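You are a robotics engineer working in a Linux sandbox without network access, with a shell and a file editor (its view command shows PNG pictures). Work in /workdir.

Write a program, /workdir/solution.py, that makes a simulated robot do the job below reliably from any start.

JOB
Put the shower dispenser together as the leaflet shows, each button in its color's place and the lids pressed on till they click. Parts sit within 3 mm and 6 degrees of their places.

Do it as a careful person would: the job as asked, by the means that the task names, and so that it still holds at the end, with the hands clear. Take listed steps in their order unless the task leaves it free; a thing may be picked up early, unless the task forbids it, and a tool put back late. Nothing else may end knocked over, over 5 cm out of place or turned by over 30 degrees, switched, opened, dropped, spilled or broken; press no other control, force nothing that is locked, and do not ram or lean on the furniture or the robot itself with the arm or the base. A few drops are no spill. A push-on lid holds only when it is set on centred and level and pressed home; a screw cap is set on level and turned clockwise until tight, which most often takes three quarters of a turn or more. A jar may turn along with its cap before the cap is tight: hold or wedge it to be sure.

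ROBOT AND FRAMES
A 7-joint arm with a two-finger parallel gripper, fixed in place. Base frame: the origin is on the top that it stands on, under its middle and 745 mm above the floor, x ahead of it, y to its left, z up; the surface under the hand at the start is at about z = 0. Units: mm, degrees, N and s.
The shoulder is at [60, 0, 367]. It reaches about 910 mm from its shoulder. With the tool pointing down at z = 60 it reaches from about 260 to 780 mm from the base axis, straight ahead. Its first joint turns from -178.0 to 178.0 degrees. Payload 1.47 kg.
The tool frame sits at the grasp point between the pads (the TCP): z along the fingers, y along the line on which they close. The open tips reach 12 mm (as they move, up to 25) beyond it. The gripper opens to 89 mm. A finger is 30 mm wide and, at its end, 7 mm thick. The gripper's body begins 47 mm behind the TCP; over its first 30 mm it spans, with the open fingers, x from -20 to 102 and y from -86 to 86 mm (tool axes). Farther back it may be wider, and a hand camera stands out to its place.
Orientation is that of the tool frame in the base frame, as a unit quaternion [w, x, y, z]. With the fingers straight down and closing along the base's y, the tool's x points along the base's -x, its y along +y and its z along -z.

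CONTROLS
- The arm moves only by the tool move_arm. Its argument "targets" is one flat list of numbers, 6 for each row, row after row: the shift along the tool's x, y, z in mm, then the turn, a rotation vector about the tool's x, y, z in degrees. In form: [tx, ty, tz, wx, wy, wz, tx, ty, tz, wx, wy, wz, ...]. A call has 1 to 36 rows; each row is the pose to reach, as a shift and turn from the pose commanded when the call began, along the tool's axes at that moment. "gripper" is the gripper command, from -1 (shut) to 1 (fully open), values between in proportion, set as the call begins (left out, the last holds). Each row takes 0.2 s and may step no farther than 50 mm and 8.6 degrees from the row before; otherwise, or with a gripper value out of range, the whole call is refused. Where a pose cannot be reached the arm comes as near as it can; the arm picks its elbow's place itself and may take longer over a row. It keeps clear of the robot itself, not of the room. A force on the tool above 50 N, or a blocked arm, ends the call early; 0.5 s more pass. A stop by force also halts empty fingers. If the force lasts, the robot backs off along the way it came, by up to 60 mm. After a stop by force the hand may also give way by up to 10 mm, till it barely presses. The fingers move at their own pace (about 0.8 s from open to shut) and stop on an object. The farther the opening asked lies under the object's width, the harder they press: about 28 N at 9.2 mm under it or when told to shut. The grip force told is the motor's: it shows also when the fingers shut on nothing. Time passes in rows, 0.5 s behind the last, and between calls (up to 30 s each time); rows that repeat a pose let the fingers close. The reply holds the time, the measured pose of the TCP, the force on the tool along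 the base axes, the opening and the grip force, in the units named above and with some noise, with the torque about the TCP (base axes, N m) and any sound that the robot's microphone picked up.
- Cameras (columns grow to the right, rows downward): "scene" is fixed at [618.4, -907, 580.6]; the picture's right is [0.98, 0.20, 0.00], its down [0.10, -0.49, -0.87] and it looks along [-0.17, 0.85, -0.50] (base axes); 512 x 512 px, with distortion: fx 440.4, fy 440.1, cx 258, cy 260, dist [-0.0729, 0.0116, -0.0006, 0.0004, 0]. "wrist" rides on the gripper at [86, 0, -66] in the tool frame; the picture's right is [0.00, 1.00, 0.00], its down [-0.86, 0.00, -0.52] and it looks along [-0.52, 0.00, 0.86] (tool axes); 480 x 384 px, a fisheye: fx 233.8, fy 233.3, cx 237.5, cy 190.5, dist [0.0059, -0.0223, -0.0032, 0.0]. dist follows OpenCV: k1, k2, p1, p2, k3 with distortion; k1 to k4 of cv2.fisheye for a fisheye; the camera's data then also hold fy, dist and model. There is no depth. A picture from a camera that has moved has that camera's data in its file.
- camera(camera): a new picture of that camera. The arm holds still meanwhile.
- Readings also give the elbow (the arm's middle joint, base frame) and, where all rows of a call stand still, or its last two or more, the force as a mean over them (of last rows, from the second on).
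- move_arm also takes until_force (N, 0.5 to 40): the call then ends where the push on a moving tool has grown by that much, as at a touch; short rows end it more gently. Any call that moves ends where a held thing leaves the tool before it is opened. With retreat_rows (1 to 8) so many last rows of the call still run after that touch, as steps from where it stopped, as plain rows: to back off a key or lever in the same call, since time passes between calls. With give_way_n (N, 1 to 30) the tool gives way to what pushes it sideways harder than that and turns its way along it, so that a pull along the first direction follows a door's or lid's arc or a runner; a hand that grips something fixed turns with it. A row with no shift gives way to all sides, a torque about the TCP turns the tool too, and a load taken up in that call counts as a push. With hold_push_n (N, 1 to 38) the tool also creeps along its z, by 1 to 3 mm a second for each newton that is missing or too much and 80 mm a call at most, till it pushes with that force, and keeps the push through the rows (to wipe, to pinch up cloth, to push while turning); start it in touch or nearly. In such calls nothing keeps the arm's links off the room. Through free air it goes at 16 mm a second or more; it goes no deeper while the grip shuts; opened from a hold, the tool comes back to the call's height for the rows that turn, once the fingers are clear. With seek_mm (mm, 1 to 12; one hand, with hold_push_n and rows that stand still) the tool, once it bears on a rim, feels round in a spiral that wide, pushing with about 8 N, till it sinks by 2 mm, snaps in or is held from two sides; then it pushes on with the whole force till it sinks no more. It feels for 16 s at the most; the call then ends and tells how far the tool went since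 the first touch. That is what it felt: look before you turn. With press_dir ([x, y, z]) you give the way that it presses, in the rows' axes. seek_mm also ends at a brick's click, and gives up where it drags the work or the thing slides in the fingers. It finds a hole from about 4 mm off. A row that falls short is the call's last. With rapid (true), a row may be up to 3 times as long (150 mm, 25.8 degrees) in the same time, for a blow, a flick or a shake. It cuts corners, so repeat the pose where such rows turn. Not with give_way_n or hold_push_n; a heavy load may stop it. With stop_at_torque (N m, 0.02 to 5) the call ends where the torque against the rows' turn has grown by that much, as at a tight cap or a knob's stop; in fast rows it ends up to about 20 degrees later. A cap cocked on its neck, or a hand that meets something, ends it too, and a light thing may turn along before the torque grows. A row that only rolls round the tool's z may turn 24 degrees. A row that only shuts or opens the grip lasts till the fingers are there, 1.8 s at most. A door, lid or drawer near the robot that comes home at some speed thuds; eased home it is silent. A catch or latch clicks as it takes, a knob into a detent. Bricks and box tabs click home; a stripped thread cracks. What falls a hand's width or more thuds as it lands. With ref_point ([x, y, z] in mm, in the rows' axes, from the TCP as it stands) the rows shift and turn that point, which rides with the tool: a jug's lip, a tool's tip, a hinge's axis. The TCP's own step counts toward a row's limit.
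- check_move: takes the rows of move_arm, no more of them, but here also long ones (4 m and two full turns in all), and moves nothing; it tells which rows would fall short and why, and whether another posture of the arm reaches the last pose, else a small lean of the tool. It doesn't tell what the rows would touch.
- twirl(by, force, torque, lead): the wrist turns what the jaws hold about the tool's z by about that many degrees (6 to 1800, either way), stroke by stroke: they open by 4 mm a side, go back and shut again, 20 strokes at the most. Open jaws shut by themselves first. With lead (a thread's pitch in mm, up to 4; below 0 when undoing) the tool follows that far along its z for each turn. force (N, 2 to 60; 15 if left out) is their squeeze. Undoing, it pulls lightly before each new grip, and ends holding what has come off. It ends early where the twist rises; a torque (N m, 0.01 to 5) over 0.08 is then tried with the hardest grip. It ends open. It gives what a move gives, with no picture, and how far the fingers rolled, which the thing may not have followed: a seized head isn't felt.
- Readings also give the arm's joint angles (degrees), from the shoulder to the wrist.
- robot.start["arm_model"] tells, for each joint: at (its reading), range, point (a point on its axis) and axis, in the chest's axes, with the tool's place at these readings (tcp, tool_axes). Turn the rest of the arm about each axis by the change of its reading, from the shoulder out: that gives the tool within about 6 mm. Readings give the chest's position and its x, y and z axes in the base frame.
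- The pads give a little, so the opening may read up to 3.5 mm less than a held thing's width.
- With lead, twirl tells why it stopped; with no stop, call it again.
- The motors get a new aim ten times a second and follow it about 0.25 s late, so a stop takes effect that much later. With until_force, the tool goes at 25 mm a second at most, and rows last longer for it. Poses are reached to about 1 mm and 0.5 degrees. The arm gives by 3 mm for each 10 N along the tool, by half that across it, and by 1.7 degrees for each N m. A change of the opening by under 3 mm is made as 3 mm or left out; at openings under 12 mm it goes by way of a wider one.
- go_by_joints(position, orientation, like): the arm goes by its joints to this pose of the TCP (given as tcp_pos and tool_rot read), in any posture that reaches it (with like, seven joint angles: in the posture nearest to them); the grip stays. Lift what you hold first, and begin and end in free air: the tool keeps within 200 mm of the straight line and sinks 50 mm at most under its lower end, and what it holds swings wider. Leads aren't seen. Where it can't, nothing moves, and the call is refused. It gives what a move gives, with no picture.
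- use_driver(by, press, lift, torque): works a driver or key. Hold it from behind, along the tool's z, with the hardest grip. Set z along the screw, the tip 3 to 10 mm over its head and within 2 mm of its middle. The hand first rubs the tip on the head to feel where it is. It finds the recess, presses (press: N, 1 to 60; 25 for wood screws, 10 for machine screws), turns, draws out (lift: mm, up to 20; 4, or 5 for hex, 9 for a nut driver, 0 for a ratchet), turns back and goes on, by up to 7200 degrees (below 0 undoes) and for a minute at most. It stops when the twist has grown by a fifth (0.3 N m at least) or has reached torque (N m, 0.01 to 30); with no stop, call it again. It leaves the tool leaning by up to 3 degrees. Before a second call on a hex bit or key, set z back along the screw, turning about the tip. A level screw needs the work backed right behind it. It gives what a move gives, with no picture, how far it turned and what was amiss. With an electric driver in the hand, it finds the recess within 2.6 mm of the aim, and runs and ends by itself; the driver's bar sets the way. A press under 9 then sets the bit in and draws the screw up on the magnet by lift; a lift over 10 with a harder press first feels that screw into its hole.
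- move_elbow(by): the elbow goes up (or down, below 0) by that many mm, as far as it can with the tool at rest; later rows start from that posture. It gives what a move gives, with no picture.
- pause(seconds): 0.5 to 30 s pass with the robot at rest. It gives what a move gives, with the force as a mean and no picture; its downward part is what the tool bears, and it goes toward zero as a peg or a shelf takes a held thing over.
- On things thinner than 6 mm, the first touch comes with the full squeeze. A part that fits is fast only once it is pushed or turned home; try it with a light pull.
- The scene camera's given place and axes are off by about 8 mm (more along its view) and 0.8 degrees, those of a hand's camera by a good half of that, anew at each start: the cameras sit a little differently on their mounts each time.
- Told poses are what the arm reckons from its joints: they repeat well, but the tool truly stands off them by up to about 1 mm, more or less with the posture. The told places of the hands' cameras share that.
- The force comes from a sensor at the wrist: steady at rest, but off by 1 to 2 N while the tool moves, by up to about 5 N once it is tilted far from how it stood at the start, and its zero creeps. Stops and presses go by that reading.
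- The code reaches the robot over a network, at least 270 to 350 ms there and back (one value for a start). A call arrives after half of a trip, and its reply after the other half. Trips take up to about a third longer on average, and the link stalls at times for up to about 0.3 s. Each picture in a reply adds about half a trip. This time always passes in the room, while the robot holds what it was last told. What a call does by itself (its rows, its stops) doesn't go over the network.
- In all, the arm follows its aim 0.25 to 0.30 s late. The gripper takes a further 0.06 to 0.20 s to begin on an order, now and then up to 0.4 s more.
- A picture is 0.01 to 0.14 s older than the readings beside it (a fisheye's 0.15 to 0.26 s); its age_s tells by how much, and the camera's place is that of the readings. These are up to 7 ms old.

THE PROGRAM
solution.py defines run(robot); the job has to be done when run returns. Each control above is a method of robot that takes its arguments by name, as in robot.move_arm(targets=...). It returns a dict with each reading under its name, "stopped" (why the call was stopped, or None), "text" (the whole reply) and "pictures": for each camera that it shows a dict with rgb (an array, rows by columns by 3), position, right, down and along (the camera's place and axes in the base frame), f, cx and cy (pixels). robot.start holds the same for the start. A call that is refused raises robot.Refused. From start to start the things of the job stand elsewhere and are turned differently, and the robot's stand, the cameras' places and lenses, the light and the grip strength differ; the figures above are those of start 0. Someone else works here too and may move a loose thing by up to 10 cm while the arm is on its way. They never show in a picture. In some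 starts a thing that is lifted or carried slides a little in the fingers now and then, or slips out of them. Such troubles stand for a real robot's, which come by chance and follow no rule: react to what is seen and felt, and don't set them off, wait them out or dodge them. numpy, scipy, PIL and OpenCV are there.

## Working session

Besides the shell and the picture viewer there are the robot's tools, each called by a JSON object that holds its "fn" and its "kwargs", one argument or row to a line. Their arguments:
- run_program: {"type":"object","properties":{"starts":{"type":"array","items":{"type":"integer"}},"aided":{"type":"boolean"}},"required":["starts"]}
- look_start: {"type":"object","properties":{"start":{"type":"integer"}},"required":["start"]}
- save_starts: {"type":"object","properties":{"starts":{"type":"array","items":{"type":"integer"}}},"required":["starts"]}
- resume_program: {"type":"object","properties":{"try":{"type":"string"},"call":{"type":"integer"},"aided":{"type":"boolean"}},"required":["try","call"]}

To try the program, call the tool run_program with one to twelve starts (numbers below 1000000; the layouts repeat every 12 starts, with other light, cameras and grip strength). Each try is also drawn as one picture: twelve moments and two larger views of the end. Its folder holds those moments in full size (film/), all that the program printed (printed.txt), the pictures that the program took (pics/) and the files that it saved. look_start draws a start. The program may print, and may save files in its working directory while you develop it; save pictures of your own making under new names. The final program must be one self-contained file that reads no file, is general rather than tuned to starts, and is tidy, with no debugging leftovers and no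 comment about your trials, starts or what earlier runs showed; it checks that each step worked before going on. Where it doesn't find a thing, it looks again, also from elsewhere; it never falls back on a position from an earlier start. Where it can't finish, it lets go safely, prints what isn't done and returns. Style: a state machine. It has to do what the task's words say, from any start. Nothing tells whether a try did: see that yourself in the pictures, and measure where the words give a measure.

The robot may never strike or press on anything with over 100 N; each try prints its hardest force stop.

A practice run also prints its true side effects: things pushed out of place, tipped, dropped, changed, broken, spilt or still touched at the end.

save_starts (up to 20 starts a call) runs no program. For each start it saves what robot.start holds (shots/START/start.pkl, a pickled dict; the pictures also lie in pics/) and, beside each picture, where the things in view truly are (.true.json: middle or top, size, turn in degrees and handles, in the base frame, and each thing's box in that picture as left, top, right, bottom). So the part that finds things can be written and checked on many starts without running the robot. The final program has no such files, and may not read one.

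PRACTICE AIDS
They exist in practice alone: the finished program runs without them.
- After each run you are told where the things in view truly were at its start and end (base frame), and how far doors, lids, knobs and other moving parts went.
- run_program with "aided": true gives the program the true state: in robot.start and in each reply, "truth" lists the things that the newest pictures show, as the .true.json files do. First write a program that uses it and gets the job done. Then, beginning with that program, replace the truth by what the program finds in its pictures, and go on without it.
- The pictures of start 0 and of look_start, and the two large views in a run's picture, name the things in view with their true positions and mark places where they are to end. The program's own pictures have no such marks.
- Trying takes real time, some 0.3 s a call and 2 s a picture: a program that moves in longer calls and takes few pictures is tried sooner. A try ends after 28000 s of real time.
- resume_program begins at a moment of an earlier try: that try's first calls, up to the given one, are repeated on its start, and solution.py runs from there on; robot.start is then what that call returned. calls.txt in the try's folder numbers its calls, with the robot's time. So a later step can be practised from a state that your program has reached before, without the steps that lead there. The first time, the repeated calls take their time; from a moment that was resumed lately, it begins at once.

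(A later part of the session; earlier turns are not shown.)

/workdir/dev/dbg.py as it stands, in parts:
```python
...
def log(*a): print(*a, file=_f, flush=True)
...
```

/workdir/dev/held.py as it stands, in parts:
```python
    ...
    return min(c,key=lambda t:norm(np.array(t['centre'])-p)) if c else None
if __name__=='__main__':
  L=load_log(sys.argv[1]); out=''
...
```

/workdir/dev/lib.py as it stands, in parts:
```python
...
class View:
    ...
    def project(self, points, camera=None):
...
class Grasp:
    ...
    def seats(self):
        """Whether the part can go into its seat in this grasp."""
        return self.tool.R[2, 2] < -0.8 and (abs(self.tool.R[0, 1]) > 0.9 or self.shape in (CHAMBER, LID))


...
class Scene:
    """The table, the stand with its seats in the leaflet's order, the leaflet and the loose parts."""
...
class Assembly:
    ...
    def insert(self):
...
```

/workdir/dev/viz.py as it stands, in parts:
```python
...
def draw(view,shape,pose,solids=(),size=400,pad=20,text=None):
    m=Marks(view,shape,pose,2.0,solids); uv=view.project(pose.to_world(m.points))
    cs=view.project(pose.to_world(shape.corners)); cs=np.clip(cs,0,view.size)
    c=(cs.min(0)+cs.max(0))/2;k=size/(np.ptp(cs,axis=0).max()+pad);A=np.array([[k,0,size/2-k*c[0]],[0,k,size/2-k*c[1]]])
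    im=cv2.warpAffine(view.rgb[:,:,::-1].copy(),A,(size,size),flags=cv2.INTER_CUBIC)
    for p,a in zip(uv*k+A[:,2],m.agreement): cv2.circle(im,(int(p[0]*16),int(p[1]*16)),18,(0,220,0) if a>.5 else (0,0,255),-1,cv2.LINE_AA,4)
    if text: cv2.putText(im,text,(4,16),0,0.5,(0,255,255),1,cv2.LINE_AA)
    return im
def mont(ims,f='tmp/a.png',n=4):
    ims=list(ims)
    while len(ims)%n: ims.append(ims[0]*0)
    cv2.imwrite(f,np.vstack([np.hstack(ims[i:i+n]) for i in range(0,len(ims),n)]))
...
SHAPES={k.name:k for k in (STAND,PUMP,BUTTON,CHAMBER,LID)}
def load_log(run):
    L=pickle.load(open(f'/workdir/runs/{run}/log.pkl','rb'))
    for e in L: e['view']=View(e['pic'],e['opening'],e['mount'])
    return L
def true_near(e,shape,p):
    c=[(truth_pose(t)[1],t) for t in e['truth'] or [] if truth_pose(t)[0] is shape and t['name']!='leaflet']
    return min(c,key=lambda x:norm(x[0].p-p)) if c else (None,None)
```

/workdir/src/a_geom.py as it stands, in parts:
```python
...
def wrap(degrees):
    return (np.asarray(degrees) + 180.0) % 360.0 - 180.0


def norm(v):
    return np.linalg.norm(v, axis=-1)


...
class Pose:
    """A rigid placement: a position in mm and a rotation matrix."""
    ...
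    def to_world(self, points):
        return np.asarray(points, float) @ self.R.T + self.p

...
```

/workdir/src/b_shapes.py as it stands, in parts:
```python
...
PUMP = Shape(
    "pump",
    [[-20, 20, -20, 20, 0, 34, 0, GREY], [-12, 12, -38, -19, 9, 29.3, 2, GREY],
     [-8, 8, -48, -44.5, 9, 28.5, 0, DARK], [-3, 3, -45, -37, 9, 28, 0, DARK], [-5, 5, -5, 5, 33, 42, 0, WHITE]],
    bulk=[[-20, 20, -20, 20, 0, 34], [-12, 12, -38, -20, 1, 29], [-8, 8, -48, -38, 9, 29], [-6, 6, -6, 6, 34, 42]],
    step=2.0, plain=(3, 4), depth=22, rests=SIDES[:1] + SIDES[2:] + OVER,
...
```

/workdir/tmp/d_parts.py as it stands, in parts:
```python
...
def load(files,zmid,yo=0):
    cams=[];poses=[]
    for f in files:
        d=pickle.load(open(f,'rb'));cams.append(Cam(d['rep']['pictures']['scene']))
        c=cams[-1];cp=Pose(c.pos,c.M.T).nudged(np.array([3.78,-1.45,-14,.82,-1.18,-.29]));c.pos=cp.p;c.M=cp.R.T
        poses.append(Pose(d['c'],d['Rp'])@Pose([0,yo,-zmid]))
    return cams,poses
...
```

{"fn": "run_program", "kwargs": {
  "starts": [12,13,14,15,16,17],
  "aided": true
}}

```text
start 12: the program ran to its end; ended at 4957 s after 1419 calls; force stops 0; side effects: none; picture: runs/022_start12/film.png
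truly, at the start (base frame, mm): dispenser stand middle [370.0, -154.0, 61.0], turned -135.0 degrees; pump middle [166.0, 87.0, 21.0], turned 149.0 degrees; orange button middle [184.0, 224.0, 15.0], turned -41.0 degrees; soap chamber middle [575.0, -181.0, 45.0], turned -52.0 degrees; pump middle [489.0, 175.0, 21.0], turned -90.0 degrees; purple button middle [541.0, -54.0, 15.0], turned -73.0 degrees; soap chamber middle [375.0, 34.0, 45.0], turned 143.0 degrees; pump middle [106.0, 272.0, 21.0], turned 122.0 degrees; green button middle [472.0, 70.0, 15.0], turned -26.0 degrees; soap chamber middle [782.0, -226.0, 45.0], turned 35.0 degrees; chamber lid middle [596.0, -329.0, 11.0], turned 35.0 degrees; chamber lid middle [757.0, -58.0, 11.0], turned 113.0 degrees; chamber lid middle [462.0, -289.0, 11.0], turned 172.0 degrees
truly, at the end (base frame, mm): dispenser stand middle [370.0, -154.0, 61.0], turned -135.0 degrees; pump middle [416.0, -89.0, 71.0], turned -135.0 degrees; orange button middle [397.0, -70.0, 50.0], turned -135.0 degrees; soap chamber middle [575.0, -181.0, 45.0], turned -52.0 degrees; pump middle [369.0, -152.0, 71.0], turned -136.0 degrees; purple button middle [345.0, -128.0, 72.0], turned -136.0 degrees; soap chamber middle [375.0, 34.0, 45.0], turned 143.0 degrees; pump middle [313.0, -207.0, 71.0], turned -135.0 degrees; green button middle [289.0, -183.0, 72.0], turned -135.0 degrees; soap chamber middle [782.0, -226.0, 45.0], turned 35.0 degrees; chamber lid middle [596.0, -329.0, 11.0], turned 35.0 degrees; chamber lid middle [757.0, -58.0, 11.0], turned 113.0 degrees; chamber lid middle [462.0, -289.0, 11.0], turned 172.0 degrees
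Setback: the left button does not sit in its place.
Setback: no button was found within reach.
Setback: no button was found within reach.
Setback: no button was found within reach.
Setback: no button was found within reach.
Setback: no button was found within reach.
Setback: no button was found within reach.
Setback: no button was found within reach.
Setback: no button was found within reach.
Setback: no button was found within reach.
Setback: no button was found within reach.
Setback: no button was found within reach.
Setback: no button was found within reach.
Setback: no button was found within reach.
Setback: no button was found within reach.
Setback: no button was found within reach.
Setback: no button was found within reach.
Setback: no button was found within reach.
Setback: no button was found within reach.
Setback: no button was found within reach.
Setback: no button was found within reach.
Setback: no button was found within reach.
Setback: no button was found within reach.
Setback: no button was found within reach.
Setback: no button was found within reach.
Setback: no button was found within reach.
Setback: no button was found within reach.
Setback: no button was found within reach.
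Setback: no button was found within reach.
Setback: no button was found within reach.
Not done: left button, left chamber, middle chamber, right chamber, left lid, middle lid, right lid.

start 13: the program ran to its end; ended at 4646 s after 2941 calls; force stops 0; side effects: none; picture: runs/022_start13/film.png
truly, at the start (base frame, mm): dispenser stand middle [351.0, 242.0, 61.0], turned 3.0 degrees; pump middle [376.0, 81.0, 21.0], turned 63.0 degrees; orange button middle [-25.0, 270.0, 15.0], turned 147.0 degrees; soap chamber middle [502.0, 438.0, 45.0], turned -139.0 degrees; pump middle [275.0, 375.0, 21.0], turned 68.0 degrees; purple button middle [-44.0, 391.0, 15.0], turned 151.0 degrees; soap chamber middle [716.0, 312.0, 45.0], turned -109.0 degrees; pump middle [91.0, 237.0, 21.0], turned 63.0 degrees; green button middle [38.0, 381.0, 15.0], turned -24.0 degrees; soap chamber middle [829.0, 157.0, 45.0], turned -127.0 degrees; chamber lid middle [572.0, 342.0, 11.0], turned -37.0 degrees; chamber lid middle [390.0, 410.0, 11.0], turned -142.0 degrees; chamber lid middle [494.0, 88.0, 11.0], turned -162.0 degrees
truly, at the end (base frame, mm): dispenser stand middle [351.0, 243.0, 61.0], turned 3.0 degrees; pump middle [273.0, 236.0, 71.0], turned 3.0 degrees; orange button middle [275.0, 203.0, 72.0], turned 3.0 degrees; soap chamber middle [502.0, 438.0, 45.0], turned -139.0 degrees; pump middle [428.0, 245.0, 71.0], turned 3.0 degrees; purple button middle [360.0, -1.0, 15.0], turned -90.0 degrees; soap chamber middle [716.0, 312.0, 45.0], turned -109.0 degrees; pump middle [351.0, 241.0, 72.0], turned 4.0 degrees; green button middle [430.0, 211.0, 72.0], turned 3.0 degrees; soap chamber middle [829.0, 157.0, 45.0], turned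 -127.0 degrees; chamber lid middle [572.0, 342.0, 11.0], turned -37.0 degrees; chamber lid middle [390.0, 410.0, 11.0], turned -142.0 degrees; chamber lid middle [494.0, 88.0, 11.0], turned -162.0 degrees
Setback: the pump is not where it was seen.
Setback: the middle button stopped 18 mm short of its seat.
Setback: the middle button stopped 20 mm short of its seat.
Setback: the middle button stopped 18 mm short of its seat.
Setback: the middle button stopped 19 mm short of its seat.
Setback: the middle button stopped 19 mm short of its seat.
Setback: the middle button stopped 20 mm short of its seat.
Setback: the middle button stopped 19 mm short of its seat.
Setback: the middle button stopped 22 mm short of its seat.
Setback: the middle button stopped 19 mm short of its seat.
Setback: the middle button stopped 19 mm short of its seat.
Setback: the middle button stopped 21 mm short of its seat.
Setback: the middle button stopped 19 mm short of its seat.
Setback: the middle button stopped 17 mm short of its seat.
Setback: the middle button stopped 19 mm short of its seat.
Setback: the middle button stopped 19 mm short of its seat.
Setback: the middle button stopped 17 mm short of its seat.
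Setback: the middle button stopped 18 mm short of its seat.
Setback: the middle button stopped 17 mm short of its seat.
Setback: the middle button stopped 19 mm short of its seat.
Setback: the middle button stopped 19 mm short of its seat.
Setback: the middle button stopped 19 mm short of its seat.
Setback: the middle button stopped 19 mm short of its seat.
Setback: the middle button stopped 19 mm short of its seat.
Setback: the middle button stopped 19 mm short of its seat.
Setback: the middle button stopped 18 mm short of its seat.
Setback: the middle button stopped 19 mm short of its seat.
Setback: the middle button stopped 19 mm short of its seat.
Setback: the middle button stopped 19 mm short of its seat.
Setback: the middle button stopped 19 mm short of its seat.
Not done: middle button, left chamber, middle chamber, right chamber, left lid, middle lid, right lid.

start 14: the program ran to its end; ended at 899 s after 816 calls; force stops 0; side effects: none; picture: runs/022_start14/film.png
truly, at the start (base frame, mm): dispenser stand middle [289.0, -389.0, 61.0], turned -173.0 degrees; pump middle [76.0, -215.0, 21.0], turned -52.0 degrees; orange button middle [252.0, 33.0, 15.0], turned -93.0 degrees; soap chamber middle [332.0, -539.0, 45.0], turned -173.0 degrees; pump middle [221.0, -256.0, 21.0], turned 120.0 degrees; purple button middle [112.0, -365.0, 15.0], turned 88.0 degrees; soap chamber middle [383.0, -640.0, 45.0], turned -178.0 degrees; pump middle [203.0, -136.0, 21.0], turned 10.0 degrees; green button middle [183.0, -4.0, 15.0], turned -87.0 degrees; soap chamber middle [279.0, -767.0, 45.0], turned -27.0 degrees; chamber lid middle [-6.0, -394.0, 11.0], turned 164.0 degrees; chamber lid middle [216.0, -532.0, 11.0], turned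 -80.0 degrees; chamber lid middle [199.0, -691.0, 11.0], turned -3.0 degrees
truly, at the end (base frame, mm): dispenser stand middle [289.0, -389.0, 61.0], turned -173.0 degrees; pump middle [212.0, -398.0, 72.0], turned -173.0 degrees; orange button middle [252.0, 33.0, 15.0], turned -93.0 degrees; soap chamber middle [332.0, -539.0, 45.0], turned -173.0 degrees; pump middle [366.0, -378.0, 71.0], turned -173.0 degrees; purple button middle [285.0, -354.0, 72.0], turned -173.0 degrees; soap chamber middle [383.0, -640.0, 45.0], turned -178.0 degrees; pump middle [289.0, -387.0, 71.0], turned -173.0 degrees; green button middle [136.0, -231.0, 8.0], turned 135.0 degrees; soap chamber middle [279.0, -767.0, 45.0], turned -27.0 degrees; chamber lid middle [-6.0, -394.0, 11.0], turned 164.0 degrees; chamber lid middle [216.0, -532.0, 11.0], turned -80.0 degrees; chamber lid middle [199.0, -691.0, 11.0], turned -3.0 degrees
Setback: there is no way to put the pump anywhere.
Setback: there is no way to put the pump anywhere.
Setback: there is no way to put the pump anywhere.
Setback: there is no way to put the pump anywhere.
Setback: there is no way to put the pump anywhere.
Setback: there is no way to put the pump anywhere.
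Setback: there is no way to put the pump anywhere.
Setback: there is no way to put the pump anywhere.
Setback: there is no way to put the pump anywhere.
Setback: there is no way to put the pump anywhere.
Setback: there is no way to put the pump anywhere.
Setback: there is no way to put the pump anywhere.
Setback: there is no way to put the pump anywhere.
Setback: there is no way to put the pump anywhere.
Setback: there is no way to put the pump anywhere.
Setback: there is no way to put the pump anywhere.
Setback: there is no way to put the pump anywhere.
Setback: the right button stopped 18 mm short of its seat.
Setback: there is no way to put the button anywhere.
Setback: there is no way to put the button anywhere.
Setback: there is no way to put the button anywhere.
Setback: there is no way to put the button anywhere.
Setback: there is no way to put the button anywhere.
Setback: there is no way to put the button anywhere.
Setback: there is no way to put the button anywhere.
Setback: there is no way to put the button anywhere.
Setback: there is no way to put the button anywhere.
Setback: there is no way to put the button anywhere.
Setback: there is no way to put the button anywhere.
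Setback: there is no way to put the button anywhere.
Not done: left button, right button, left chamber, middle chamber, right chamber, left lid, middle lid, right lid.

start 15: the program ran to its end; ended at 5721 s after 3486 calls; force stops 0; side effects: none; picture: runs/022_start15/film.png
truly, at the start (base frame, mm): dispenser stand middle [360.0, -45.0, 61.0], turned -57.0 degrees; pump middle [186.0, 195.0, 21.0], turned -111.0 degrees; orange button middle [139.0, 335.0, 15.0], turned -64.0 degrees; soap chamber middle [527.0, 114.0, 45.0], turned -17.0 degrees; pump middle [95.0, 280.0, 21.0], turned -104.0 degrees; purple button middle [459.0, 53.0, 15.0], turned -91.0 degrees; soap chamber middle [799.0, -299.0, 45.0], turned 128.0 degrees; pump middle [275.0, 134.0, 21.0], turned 24.0 degrees; green button middle [166.0, 367.0, 15.0], turned -51.0 degrees; soap chamber middle [588.0, -165.0, 45.0], turned 134.0 degrees; chamber lid middle [675.0, -227.0, 11.0], turned 44.0 degrees; chamber lid middle [465.0, -217.0, 11.0], turned 151.0 degrees; chamber lid middle [612.0, -471.0, 11.0], turned 149.0 degrees
truly, at the end (base frame, mm): dispenser stand middle [361.0, -45.0, 61.0], turned -57.0 degrees; pump middle [359.0, -46.0, 71.0], turned -57.0 degrees; orange button middle [341.0, -362.0, 15.0], turned -135.0 degrees; soap chamber middle [527.0, 114.0, 45.0], turned -17.0 degrees; pump middle [317.0, 20.0, 72.0], turned -58.0 degrees; purple button middle [330.0, -65.0, 72.0], turned -57.0 degrees; soap chamber middle [799.0, -299.0, 45.0], turned 128.0 degrees; pump middle [401.0, -112.0, 71.0], turned -57.0 degrees; green button middle [166.0, 367.0, 15.0], turned -51.0 degrees; soap chamber middle [588.0, -165.0, 45.0], turned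 134.0 degrees; chamber lid middle [675.0, -227.0, 11.0], turned 44.0 degrees; chamber lid middle [465.0, -217.0, 11.0], turned 151.0 degrees; chamber lid middle [612.0, -471.0, 11.0], turned 149.0 degrees
Setback: the left button stopped 19 mm short of its seat.
Setback: the left button stopped 19 mm short of its seat.
Setback: the left button stopped 19 mm short of its seat.
Setback: the left button stopped 19 mm short of its seat.
Setback: the left button stopped 19 mm short of its seat.
Setback: the left button stopped 19 mm short of its seat.
Setback: the left button stopped 19 mm short of its seat.
Setback: the left button stopped 19 mm short of its seat.
Setback: the left button stopped 19 mm short of its seat.
Setback: the left button stopped 19 mm short of its seat.
Setback: the left button stopped 18 mm short of its seat.
Setback: the left button stopped 17 mm short of its seat.
Setback: the left button stopped 17 mm short of its seat.
Setback: the left button stopped 19 mm short of its seat.
Setback: the left button stopped 19 mm short of its seat.
Setback: the left button stopped 17 mm short of its seat.
Setback: the left button stopped 19 mm short of its seat.
Setback: the left button stopped 18 mm short of its seat.
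Setback: the left button stopped 17 mm short of its seat.
Setback: the left button stopped 19 mm short of its seat.
Setback: the left button stopped 19 mm short of its seat.
Setback: the left button stopped 19 mm short of its seat.
Setback: the left button stopped 19 mm short of its seat.
Setback: the left button stopped 19 mm short of its seat.
Setback: the left button stopped 18 mm short of its seat.
Setback: the left button stopped 19 mm short of its seat.
Setback: the left button stopped 19 mm short of its seat.
Setback: the left button stopped 19 mm short of its seat.
Setback: the left button stopped 19 mm short of its seat.
Setback: the left button stopped 19 mm short of its seat.
Not done: left button, right button, left chamber, middle chamber, right chamber, left lid, middle lid, right lid.

start 16: the program ran to its end; ended at 1788 s after 1061 calls; force stops 0; side effects: none; picture: runs/022_start16/film.png
truly, at the start (base frame, mm): dispenser stand middle [456.0, 61.0, 61.0], turned 45.0 degrees; pump middle [249.0, 5.0, 21.0], turned -67.0 degrees; orange button middle [138.0, 368.0, 15.0], turned -26.0 degrees; soap chamber middle [577.0, -32.0, 45.0], turned 75.0 degrees; pump middle [278.0, -88.0, 21.0], turned -40.0 degrees; purple button middle [242.0, 291.0, 15.0], turned 152.0 degrees; soap chamber middle [715.0, -128.0, 45.0], turned -66.0 degrees; pump middle [329.0, 146.0, 21.0], turned 73.0 degrees; green button middle [80.0, 421.0, 15.0], turned -80.0 degrees; soap chamber middle [477.0, -174.0, 45.0], turned -4.0 degrees; chamber lid middle [382.0, -309.0, 11.0], turned -37.0 degrees; chamber lid middle [470.0, -401.0, 11.0], turned -19.0 degrees; chamber lid middle [751.0, -267.0, 11.0], turned 30.0 degrees; leaflet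 middle [335.0, 419.0, 133.0], turned -44.0 degrees
truly, at the end (base frame, mm): dispenser stand middle [446.0, 89.0, 61.0], turned 33.0 degrees; pump middle [447.0, 87.0, 71.0], turned 33.0 degrees; orange button middle [401.0, 17.0, 72.0], turned 34.0 degrees; soap chamber middle [502.0, 146.0, 129.0], turned 34.0 degrees; pump middle [382.0, 45.0, 71.0], turned 35.0 degrees; purple button middle [465.0, 59.0, 72.0], turned 34.0 degrees; soap chamber middle [715.0, -128.0, 45.0], turned -66.0 degrees; pump middle [512.0, 131.0, 71.0], turned 33.0 degrees; green button middle [530.0, 103.0, 72.0], turned 33.0 degrees; soap chamber middle [477.0, -174.0, 45.0], turned -4.0 degrees; chamber lid middle [382.0, -309.0, 11.0], turned -37.0 degrees; chamber lid middle [470.0, -401.0, 11.0], turned -19.0 degrees; chamber lid middle [751.0, -267.0, 11.0], turned 30.0 degrees; leaflet middle [335.0, 419.0, 133.0], turned -44.0 degrees
Setback: it is unclear how the pump sits in the fingers.
Setback: the pump is not where it was seen.
Setback: the fingers met something on their way to the pump.
Setback: the fingers met something on their way to the pump.
Setback: the fingers met something on their way to the pump.
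Setback: the fingers met something on their way to the pump.
Setback: the fingers met something on their way to the pump.
Setback: the fingers met something on their way to the pump.
Setback: the fingers met something on their way to the pump.
Setback: the fingers met something on their way to the pump.
Setback: the fingers met something on their way to the pump.
Setback: the fingers met something on their way to the pump.
Setback: the fingers met something on their way to the pump.
Setback: the fingers met something on their way to the pump.
Setback: the fingers met something on their way to the pump.
Setback: the fingers met something on their way to the pump.
Setback: the fingers met something on their way to the pump.
Setback: the fingers met something on their way to the pump.
Setback: the fingers met something on their way to the pump.
Setback: the fingers met something on their way to the pump.
Setback: the fingers met something on their way to the pump.
Setback: the fingers met something on their way to the pump.
Setback: the fingers met something on their way to the pump.
Setback: the fingers met something on their way to the pump.
Setback: the fingers met something on their way to the pump.
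Setback: the fingers met something on their way to the pump.
Setback: the fingers met something on their way to the pump.
Setback: the stand is not where it was seen.
Setback: the stand was not found.
Setback: the right chamber does not sit in its place.
Not done: left chamber, middle chamber, right chamber, left lid, middle lid, right lid.

start 17: the program ran to its end; ended at 4632 s after 2992 calls; force stops 0; side effects: none; picture: runs/022_start17/film.png
truly, at the start (base frame, mm): dispenser stand middle [287.0, 301.0, 61.0], turned 88.0 degrees; pump middle [230.0, 106.0, 21.0], turned 7.0 degrees; orange button middle [130.0, 315.0, 15.0], turned 148.0 degrees; soap chamber middle [570.0, 506.0, 45.0], turned -50.0 degrees; pump middle [-184.0, 304.0, 21.0], turned 11.0 degrees; purple button middle [-298.0, 284.0, 15.0], turned -24.0 degrees; soap chamber middle [543.0, 362.0, 45.0], turned -61.0 degrees; green button middle [165.0, 398.0, 15.0], turned -95.0 degrees; soap chamber middle [594.0, 221.0, 45.0], turned -142.0 degrees; chamber lid middle [452.0, 3.0, 11.0], turned -52.0 degrees; chamber lid middle [356.0, 55.0, 11.0], turned 171.0 degrees; chamber lid middle [419.0, 193.0, 11.0], turned -132.0 degrees
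truly, at the end (base frame, mm): dispenser stand middle [287.0, 301.0, 61.0], turned 88.0 degrees; pump middle [303.0, 378.0, 70.0], turned 88.0 degrees; orange button middle [621.0, 59.0, 15.0], turned -90.0 degrees; soap chamber middle [570.0, 506.0, 45.0], turned -50.0 degrees; pump middle [285.0, 223.0, 72.0], turned 86.0 degrees; purple button middle [-298.0, 284.0, 15.0], turned -24.0 degrees; soap chamber middle [543.0, 362.0, 45.0], turned -61.0 degrees; pump middle [289.0, 300.0, 71.0], turned 88.0 degrees; green button middle [331.0, 377.0, 51.0], turned 88.0 degrees; soap chamber middle [594.0, 221.0, 45.0], turned -142.0 degrees; chamber lid middle [452.0, 3.0, 11.0], turned -52.0 degrees; chamber lid middle [356.0, 55.0, 11.0], turned 171.0 degrees; chamber lid middle [419.0, 193.0, 11.0], turned -132.0 degrees
Setback: the right button does not sit in its place.
Setback: the left button stopped 19 mm short of its seat.
Setback: the left button stopped 19 mm short of its seat.
Setback: the left button stopped 19 mm short of its seat.
Setback: the left button stopped 19 mm short of its seat.
Setback: the left button stopped 18 mm short of its seat.
Setback: the left button stopped 19 mm short of its seat.
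Setback: the left button stopped 17 mm short of its seat.
Setback: the left button stopped 19 mm short of its seat.
Setback: the left button stopped 18 mm short of its seat.
Setback: the left button stopped 18 mm short of its seat.
Setback: the left button stopped 19 mm short of its seat.
Setback: the left button stopped 19 mm short of its seat.
Setback: the left button stopped 19 mm short of its seat.
Setback: the left button stopped 18 mm short of its seat.
Setback: the left button stopped 18 mm short of its seat.
Setback: the left button stopped 19 mm short of its seat.
Setback: the left button stopped 19 mm short of its seat.
Setback: the left button stopped 18 mm short of its seat.
Setback: the left button stopped 18 mm short of its seat.
Setback: the left button stopped 19 mm short of its seat.
Setback: the left button stopped 19 mm short of its seat.
Setback: the left button stopped 18 mm short of its seat.
Setback: the left button stopped 17 mm short of its seat.
Setback: the left button stopped 19 mm short of its seat.
Setback: the left button stopped 19 mm short of its seat.
Setback: the left button stopped 18 mm short of its seat.
Setback: the left button stopped 19 mm short of its seat.
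Setback: the left button stopped 17 mm short of its seat.
Setback: the left button stopped 19 mm short of its seat.
Not done: left button, middle button, right button, left chamber, middle chamber, right chamber, left lid, middle lid, right lid.
```

```bash
cd /workdir; for s in 12 13 14 15 16 17; do echo "== $s"; python dev/ins.py 022_start$s button 330 | head -12; done 2>&1 | cut -c1-330
```

```text
== 12
insert t=303 button middle button
     #158 z0=122.6 0 #160 z0=114.3 0 -0 -1 -4 -5 -6 -8 -12 -16 -20 -21 -23 -23 58
     seated button agree 0.80/85 at [ 345.9 -128.2   55.8] rot [ 1.3 -0. ] yaw -135.7
insert t=353 button right button
     #188 z0=123.5 0 #190 z0=115.7 0 -1 -2 -4 -5 -7 -8 -10 -14 -18 -22 -24 -24 58
     seated button agree 0.87/85 at [ 289.9 -184.2   56.3] rot [1.8 0. ] yaw -135.3
insert t=407 button left button
     #221 z0=125.0 0 #223 z0=116.1 0 1 0 -2 -3 -5 -7 -8 -13 -17 -21 -22 -22 55
     seated button agree 0.35/85 at [401.4 -75.1  57. ] rot [ 0.1 -0.1] yaw -135.6
     seated button agree 0.09/85 at [400.9 -73.3  56.6] rot [ 0.2 -0.1] yaw -135.2
SETBACK the left button does not sit in its place
== 13
insert t=301 button right button
     #160 z0=122.3 0 #162 z0=114.0 0 0 -1 -3 -4 -6 -7 -9 -13 -16 -21 -23 -23 58
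     seated button agree 0.89/85 at [429.6 212.4  56.7] rot [ 0.9 -0.2] yaw 2.7
insert t=368 button left button
     #208 z0=122.5 0 #210 z0=114.1 0 0 -2 -3 -5 -6 -8 -9 -13 -17 -21 -23 -23 58
     seated button agree 0.93/85 at [274.6 204.7  57.4] rot [1.4 0.1] yaw 3.1
insert t=421 button middle button
     #240 z0=123.9 0 #242 z0=114.8 0 -0 -1 -2 (1.5,-1.2,-4.5 F0,-1,1) -6 (1.5,-1.2,-7.4 F0,-1,0) (1.6,-1.1,-8.6 F0,-3,3) 2 1 -0 -2 -3 -5 -6 (1.5,-1.8,-7.0 F-0,-1,1) (1.8,-2.1,-8.8 F0,-1,1) (1.4,-2.6,-10.5 F0,-1,1) (1.7,-2.4,-11.4 F-0,-3,2) 1 1 0 -2 -3 -5 -6 (1.4,0.6,-6.7 F0,-1,1) (1.2,0.7,-7.7 F0,-3,2) 1 0 0 -1 -2 -3 -6 -6 (-0.9
SETBACK the middle button stopped 18 mm short of its seat
insert t=567 button middle button
     #334 z0=122.5 0 #336 z0=114.9 0 -0 -2 -4 -5 (-0.6,0.6,-5.8 F-0,-1,2) (-0.1,-0.6,-7.0 F-0,-3,3) 1 -0 -0 -2 -3 -5 (-0.1,-1.7,-6.3 F0,-1,2) (0.2,-2.1,-7.9 F-0,-0,1) (0.2,-2.2,-8.5 F-0,-1,1) (0.1,-3.9,-11.6 F0,-5,4) -0 0 0 -2 -3 -5 (0.1,1.8,-5.5 F-1,-1,2) 1 0 0 -2 -3 -4 (-1.9,-0.8,-6.2 F-0,-1,1) (-2.0,-1.1,-6.7 F-0,-1,2) 1 -0 -
SETBACK the middle button stopped 20 mm short of its seat
== 14
insert t=585 button middle button
     #529 z0=124.4 0 #531 z0=115.5 0 0 -1 -3 -4 -6 -8 -9 -13 -17 -21 -22 -23 -23 57
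     seated button agree 0.63/85 at [ 285.3 -353.5   56. ] rot [0.2 0. ] yaw -173.4
insert t=646 button right button
     #565 z0=123.8 0 #567 z0=114.8 0 0 -2 -3 -5 -6 (-0.6,0.7,-8.0 F0,-1,1) (-0.4,0.7,-8.8 F-0,-1,1) (-0.0,-0.3,-10.4 F0,-3,2) 1 0 -1 -2 -3 -5 -6 -8 (-0.7,-3.7,-11.6 F0,-4,3) 2 -1 -1 -2 -3 -5 -6 (-0.1,2.0,-7.6 F-0,-1,1) 2 -0 -0 -2 -3 -4 -6 -7 (-3.2,-1.7,-8.8 F-0,-3,3) 2 0 -1 -2 -4 -5 -6 (1.4,-1.2,-8.2 F-0,-1,1) (1.5,-1.6,-8.9 F-0
SETBACK the right button stopped 18 mm short of its seat
== 15
insert t=389 button middle button
     #222 z0=123.2 0 #224 z0=112.2 0 -1 -2 -3 -6 -7 -9 -12 -17 -21 -22 -23 -23 59
     seated button agree 0.73/85 at [330.2 -64.1  56.6] rot [ 0.7 -0. ] yaw -57.1
insert t=494 button left button
     #289 z0=124.2 0 #291 z0=114.5 0 -0 -1 -2 -4 -6 (0.3,1.2,-7.4 F0,-1,1) (0.4,0.6,-8.8 F-0,-2,2) 2 -0 0 -1 -2 -4 -5 -6 (0.5,-0.2,-8.4 F0,-1,1) (0.3,-0.5,-9.3 F-0,-2,2) 1 1 0 -1 -4 -5 -6 (-0.3,2.3,-7.1 F0,-2,2) 1 1 0 -1 -3 -5 -6 -8 (-1.4,-2.5,-11.5 F0,-5,4) 2 -0 1 -1 -2 -4 -6 -7 (2.5,-0.4,-8.6 F0,-1,1) (2.5,-0.8,-9.3 F-0,-1,1) 
SETBACK the left button stopped 19 mm short of its seat
insert t=675 button left button
     #401 z0=124.3 0 #403 z0=115.7 0 -1 -2 -3 -5 -7 (0.1,0.4,-7.5 F-0,-3,4) 2 -1 0 -1 -2 -4 -6 (0.3,-1.6,-7.6 F-0,-0,1) -9 (0.3,-3.9,-12.3 F1,-4,4) 1 -0 -0 -1 -2 -4 -6 (-0.1,1.6,-6.7 F-0,-1,3) 1 -0 -0 -2 -3 -5 (-2.4,-0.1,-6.7 F-0,0,1) (-2.2,-0.5,-7.6 F0,-2,3) 2 -1 -1 -2 -3 -4 -6 (2.2,-0.2,-7.1 F-0,-1,2) (2.2,-0.5,-9.1 F-0,-1,2) 
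SETBACK the left button stopped 19 mm short of its seat
insert t=850 button left button
     #507 z0=124.0 0 #509 z0=114.9 0 0 -2 -3 -4 -7 (0.3,0.1,-7.3 F0,-2,2) 1 -0 -0 -1 -3 -4 -7 -8 -8 (0.2,-3.6,-12.5 F0,-3,3) 1 -0 -0 -2 -3 -5 -6 (-0.5,0.8,-7.6 F0,-2,2) 1 -0 -0 -1 -2 -4 -6 -7 (-1.9,-0.9,-9.1 F1,-1,1) (-2.1,-1.2,-10.0 F1,-2,1) (-2.4,-0.6,1.2 F1,-0,0) 0 0 -2 -3 -4 -6 (2.3,-1.0,-7.3 F0,-1,1) (2.5,-1.0,-9.6 F1,-1,0)
SETBACK the left button stopped 19 mm short of its seat
== 16
insert t=1571 button middle button
     #920 z0=123.3 0 #922 z0=113.4 0 0 -1 (-0.2,0.0,-1.7 F-0,-1,1) (-0.1,0.2,-2.9 F-2,-1,3) 1 1 -0 -1 (-0.2,-0.6,-2.5 F-1,-0,1) (-0.4,-1.0,-3.8 F-1,-2,2) 2 0 1 -1 (-0.4,1.9,-2.3 F-1,-2,2) 2 1 0 -1 -2 -4 -6 -7 -9 -13 -16 -21 -22 -22 59
     seated button agree 0.35/75 at [468.   59.4  57.2] rot [0.9 0.1] yaw 34.3
     seated button agree 0.81/85 at [465.5  58.6  58.4] rot [ 0.7 -0.4] yaw 33.7
insert t=1652 button left button
     #970 z0=122.3 0 #972 z0=114.2 0 1 -1 -2 -3 -5 -6 -8 -12 -16 -20 -21 -22 -23 57
     seated button agree 0.95/85 at [401.6  17.1  58.6] rot [ 0.  -0.2] yaw 33.6
insert t=1702 button right button
     #1003 z0=121.5 0 #1005 z0=113.2 0 0 -1 -3 -5 -6 -7 -9 -13 -17 -21 -22 -23 -23 57
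     seated button agree 0.58/85 at [532.3 104.3  57.2] rot [-0.2  0.1] yaw 33.7
== 17
insert t=275 button right button
     #151 z0=123.2 0 #153 z0=114.5 0 0 -1 -3 -4 -6 -7 -8 -13 -17 -21 -22 -23 -23 58
     seated button agree 0.38/85 at [323.3 377.8  59.2] rot [ 0.5 -0.1] yaw 88.2
     seated button agree 0.13/85 at [325.8 378.3  57.2] rot [ 0.5 -0. ] yaw 87.7
SETBACK the right button does not sit in its place
insert t=516 button left button
     #240 z0=123.2 0 #242 z0=114.1 0 0 -1 -2 -4 -6 (0.2,0.6,-6.1 F-1,-2,2) 1 -0 -0 -1 -3 -4 -6 (0.2,-1.1,-6.5 F0,-1,2) 2 1 -1 -2 -3 -5 (0.1,2.1,-5.7 F-0,-1,2) 2 1 -1 -2 -3 -4 (-2.1,-0.3,-6.3 F-0,-1,2) 2 0 0 -1 -3 -4 (1.8,-0.5,-5.7 F0,-0,1) (1.8,-0.8,-6.2 F-0,-1,2) 1 0 0 -2 -3 -4 -6 (0.1,-3.8,-6.9 F-0,-1,1) -9 (0.4,-4.0,-12.1 F-0
SETBACK the left button stopped 19 mm short of its seat
insert t=649 button left button
     #326 z0=124.0 0 #328 z0=115.3 0 0 -2 -3 -4 -6 (-0.7,-1.3,-7.2 F0,-1,1) (-0.7,-1.0,-9.0 F0,-1,1) (-0.9,-1.1,-9.8 F0,-2,2) 1 0 -0 -2 -3 -5 -6 (-0.9,-2.8,-7.4 F0,-1,1) -10 (-0.4,-4.4,-12.3 F-1,-2,2) 0 0 0 -1 -3 -4 -6 (-0.0,1.1,-6.7 F0,-1,1) (-0.0,0.4,-7.4 F-0,-2,3) 0 0 -0 -2 -3 -5 -6 (-2.7,-2.1,-7.5 F0,-1,1) -10 (-2.3,-3.2,-12
SETBACK the left button stopped 19 mm short of its seat
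insert t=792 button left button
```

```bash
cd /workdir && export OMP_NUM_THREADS=1 && cat > dev/picks.py <<'E'
import sys; sys.path.insert(0,'/workdir/dev')
from viz import *
for run in sys.argv[1:]:
    L=pickle.load(open(f'/workdir/runs/{run}/log.pkl','rb')); out=[]
    for i,e in enumerate(L):
        if e['where'][0]=='pick' and L[i-1]['where'][0]=='pick':
            sh=SHAPES[e['part'][0]]; P=Pose(*e['part'][1]); T,t=true_near(e,sh,P.p)
            if T is None: continue
            per=360/sh.symmetry; dy=(wrap(P.yaw-T.yaw)+per/2)%per-per/2
            s=f"{sh.name[0]}{'' if abs(dy)<4 else f'[{dy:.0f}]'}{'' if P.R[2,2]>.9 else '~'}"
            if not out or out[-1][0]!=s or sh.name[0]==s: out.append([s,i])
    print(run,' '.join(f'{i}:{s}' for s,i in out[:24]))
E
python dev/picks.py 022_start1{2,3,4,5,6,7}; ls -la runs/022_start1*/log.pkl | awk '{print $5/1e6}' | tr '\n' ' '
```

```text
022_start12 10:p 14:p 20:p 26:p 30:p 36:b 42:b 48:b
022_start13 11:p 17:p 23:p 27:p 31:p 37:b 43:b 49:b[180] 55:b[-180] 73:b[179] 79:b[180] 91:b[-180] 103:b[180] 109:b[-180] 115:b[180] 121:b[-180] 127:b[180] 139:b[-180] 151:b[180] 157:b[-180] 163:b[179] 175:b[180] 187:b[179] 193:b[180]
022_start14 12:p 18:p 22:p 28:p 34:b 40:b[179]
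022_start15 10:p 16:p 22:p 26:p 30:p 36:b 40:b 46:b[180] 50:b[-180] 56:b[180] 62:b[-180] 92:b[180] 104:b[-180] 122:b[180] 134:b[-180] 146:b[180] 152:b[-180] 158:b[180] 164:b[-180] 170:b[180] 176:b[-180] 188:b[180] 200:b[-180] 212:b[180]
022_start16 11:p 17:p 23:p 29:p 34:p 40:p 46:p 52:p 58:p 63:p 69:p 74:p 79:p 85:p 91:p 97:p 103:p 109:p 115:p 121:p 127:p 132:p 137:p 143:p
022_start17 12:p 18:p 24:p 30:b 51:b[180] 63:b[-180] 69:b[180] 75:b[-180] 129:b[180] 135:b[-180] 141:b[180] 165:b[-180] 171:b[180] 177:b[-180] 189:b[-179] 195:b[-180] 201:b[180] 207:b[-180] 213:b[180] 219:b[-179]
229.093 123.382 24.4549 129.5 124.494 124.474 
```

```bash
cd /workdir && grep -n -B12 -m1 "SETBACK" runs/022_start14/log.txt | cut -c1-200; echo; grep -n -B9 -A12 -m1 "SETBACK" runs/022_start16/log.txt | cut -c1-200;  grep -n -B7 -m1 "fingers met" runs/022_start16/log.txt | cut -c1-200
```

```text
149-   #117 go_by_joints REFUSED it found no way there; nothing moved [  42.    -3.4 -129.4  123.8  -63.2   24.    15.2]
150-   #118 go_by_joints REFUSED it found no way there; nothing moved [-36.6  24.8 -48.9 114.  -48.8  27.3   9.2]
151-   #119 go_by_joints REFUSED it found no way there; nothing moved [-28.6  12.9 -34.7 118.2 -47.9  26.3   9.2]
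152-   #120 go_by_joints REFUSED it found no way there; nothing moved [-20.7  15.3 -61.8 119.6 -43.3  24.6  11.7]
153-   #121 go_by_joints REFUSED it found no way there; nothing moved [  42.6  -16.2 -124.6  113.7  -58.5   28.7   15.2]
154-   #122 go_by_joints REFUSED it found no way there; nothing moved [  30.4  -20.  -113.   114.7  -58.    30.3   15.2]
155-   #123 go_by_joints REFUSED it found no way there; nothing moved [-13.3  22.1 -50.7 106.8 -47.2  29.5  15.5]
156-   #124 go_by_joints REFUSED it found no way there; nothing moved [-36.   13.9 -47.5 119.2 -51.   26.5   9.2]
157-   #125 go_by_joints REFUSED it found no way there; nothing moved [ -5.6   9.9 -52.4 128.6 -47.4  19.9  16.1]
158-   #126 go_by_joints REFUSED it found no way there; nothing moved [  47.8  -15.7 -112.3  116.2  -58.5   35.5   15.2]
159-   #127 go_by_joints REFUSED it found no way there; nothing moved [  49.6   -1.7 -129.5  114.1  -59.    17.9   15.2]
160-   #128 go_by_joints REFUSED it found no way there; nothing moved [  39.5   -3.3 -124.   115.5  -61.    30.5   15.2]
161:SETBACK there is no way to put the pump anywhere

108-     check_load pump agree 0.14/90 at [505.  122.9  56.5] rot [ 1.1 -0. ] yaw 44.6
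109-     check_load pump agree 0.16/108 at [499.2 128.7  57.2] rot [1.7 0. ] yaw 44.6
110-     check_load pump agree 0.13/110 at [505.3 122.5  58. ] rot [-8.7 -0. ] yaw 44.6
111-     check_load pump agree 0.11/97 at [499.4 128.5  57.2] rot [10.8 -0. ] yaw 44.6
112-     check_load pump agree 0.16/100 at [507.7 120.1  56.2] rot [-8.7 -0. ] yaw 44.6
113-     check_load pump agree 0.07/82 at [502.3 125.5  57.3] rot [10.5 -0. ] yaw 44.6
114-     check_load pump agree 0.16/116 at [502.2 125.6  55.7] rot [-9.7 -0. ] yaw 44.6
115-     check_load pump agree 0.12/99 at [496.5 131.4  56.9] rot [10.7 -0. ] yaw 44.6
116-     held False [-0.4 -0.  34.7] [ -0.   -0.7 180. ]
117:SETBACK it is unclear how the pump sits in the fingers
118-recover t=112 pump right pump
119-   #52 115s move_arm  -> [502.5 125.6 174.6] F[ 0.6  0.  -0.4] w40.0 
120-put_aside t=115 pump right pump
121-   #53 119s go_by_joints  -> [ 250.1 -270.1  154.6] F[ 0.5 -0.1 -0.5] w40.0 
122-set_down t=119 pump right pump
123-   #54 look 15 ['set_down', 'run']
124-     check_load pump agree 0.68/105 at [ 249.8 -270.1  119.7] rot [ 0. -0.] yaw -135.0
125-     held True [-0.7  0.1 34.9] [  0.3  -1.  179.9]
126-   #55 121s move_arm  -> [ 249.4 -269.8   50.1] F[0.4 0.1 0.1] w40.0 
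127-   #56 124s move_arm {'until_force': 4} -> [ 250.3 -270.2   36.9] F[0.3 0.1 0.7] w40.0 stopped in row 9: the force on the tool 
128-   #57 126s move_arm {'gripper': 0.25984251968503935} -> [ 250.2 -270.1   36.9] F[0.3 0.1 0.2] w56.0 
129-   #58 128s move_arm  -> [ 249.  -270.1  154.8] F[ 0.4  0.4 -0.1] w56.0 
271-   #156 look 33 ['pick', 'run']
272-     locate pump agree 0.72/138 at [223.6  -0.8   0.2] rot [-0.  0.] yaw -36.6
273-   #157 279s move_arm  -> [223.5  -0.6  72.1] F[ 0.  -0.1  0. ] w56.0 
274-   #158 look 34 ['pick', 'run']
275-     locate pump agree 0.62/161 at [223.2  -1.2   0.8] rot [-0.1 -0. ] yaw -36.6
276-   #159 280s move_arm  -> [222.6  -0.8  64.5] F[ 0.3 -0.2  0.2] w56.0 
277-   #160 281s move_arm {'until_force': 7} -> [223.1  -1.3  61.7] F[0.5 0.2 0. ] w56.0 
278:SETBACK the fingers met something on their way to the pump
```

```bash
cd /workdir && export OMP_NUM_THREADS=1 && cat > dev/shrink.py <<'E'
import pickle,sys
for a in sys.argv[1:]:
    run,n=a.split(':'); f=f'/workdir/runs/{run}/log.pkl'; L=pickle.load(open(f,'rb')); pickle.dump(L[:int(n)],open(f,'wb'))
E
python dev/shrink.py 022_start12:70 022_start13:82 022_start15:66 022_start17:80
cat > dev/t13.py <<'E'
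import sys; sys.path.insert(0,'/workdir/dev')
from viz import *
def crop(v,c,r,size=400,text=''):
    uv=v.project(np.array(c)); k=size/(2*r*v.focal[0]/norm(v.eye-c)); A=np.array([[k,0,size/2-k*uv[0]],[0,k,size/2-k*uv[1]]])
    im=cv2.warpAffine(v.rgb[:,:,::-1].copy(),A,(size,size),flags=cv2.INTER_CUBIC); cv2.putText(im,text,(4,16),0,0.5,(0,255,255),1,cv2.LINE_AA); return im
if __name__=='__main__':
  ims=[]
  L=load_log('022_start16'); e=L[14]; v=e['view']; ims.append(draw(v,PUMP,v.tool@Pose(*e['load'][1]),text='16:14',pad=60)); del L
  for run,a in (('022_start12',50),('022_start17',32)):
    L=load_log(run)
    for i in range(a,a+4):
        e=L[i]; v=e['view']; S=Pose(*e['stand']); seat=Scene().seats[e['seat']]
        if i==a and run.endswith('17'): continue
        ims.append(crop(v,(S@seat.local).to_world([0,10,25]),60,text=f"{run[-2:]}:{i} {e['where'][0]}"))
  mont(ims)
E
python dev/t13.py; sed -n 160p runs/022_start16/calls.txt | cut -c1-400; sed -n '105,116p' runs/022_start14/log.txt | cut -c1-160
```

```text
160 306.6 s go_by_joints
     seated pump agree 0.63/108 at [ 367.9 -391.9   49. ] rot [ 0.1 -0.1] yaw -172.8
choose t=167 pump left pump
   #82 172s go_by_joints  -> [ 321.  -537.2  231.7] F[-0.2 -0.6  0.3] w55.9 
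   #83 176s go_by_joints  -> [ 253.7 -240.   219.8] F[ 0.1 -0.1 -0.1] w55.9 
   #84 178s go_by_joints  -> [ 206.4 -157.7  154.8] F[0.4 0.  0.1] w55.9 
pick t=178 pump middle pump
   #85 179s move_arm {'gripper': 0.25984251968503935} -> [ 206.2 -157.7  155.1] F[0.3 0.  0.1] w55.9 
   #86 look 17 ['pick', 'run']
     locate pump agree 0.83/164 at [ 200.1 -121.6    0.1] rot [-0.  0.] yaw 10.2
   #87 182s move_arm  -> [ 202.1 -135.8   71.6] F[ 0.1 -0.1  0.2] w55.9 
   #88 look 18 ['pick', 'run']
     locate pump agree 0.78/164 at [ 200.2 -121.4    0.1] rot [-0. -0.] yaw 10.2
```

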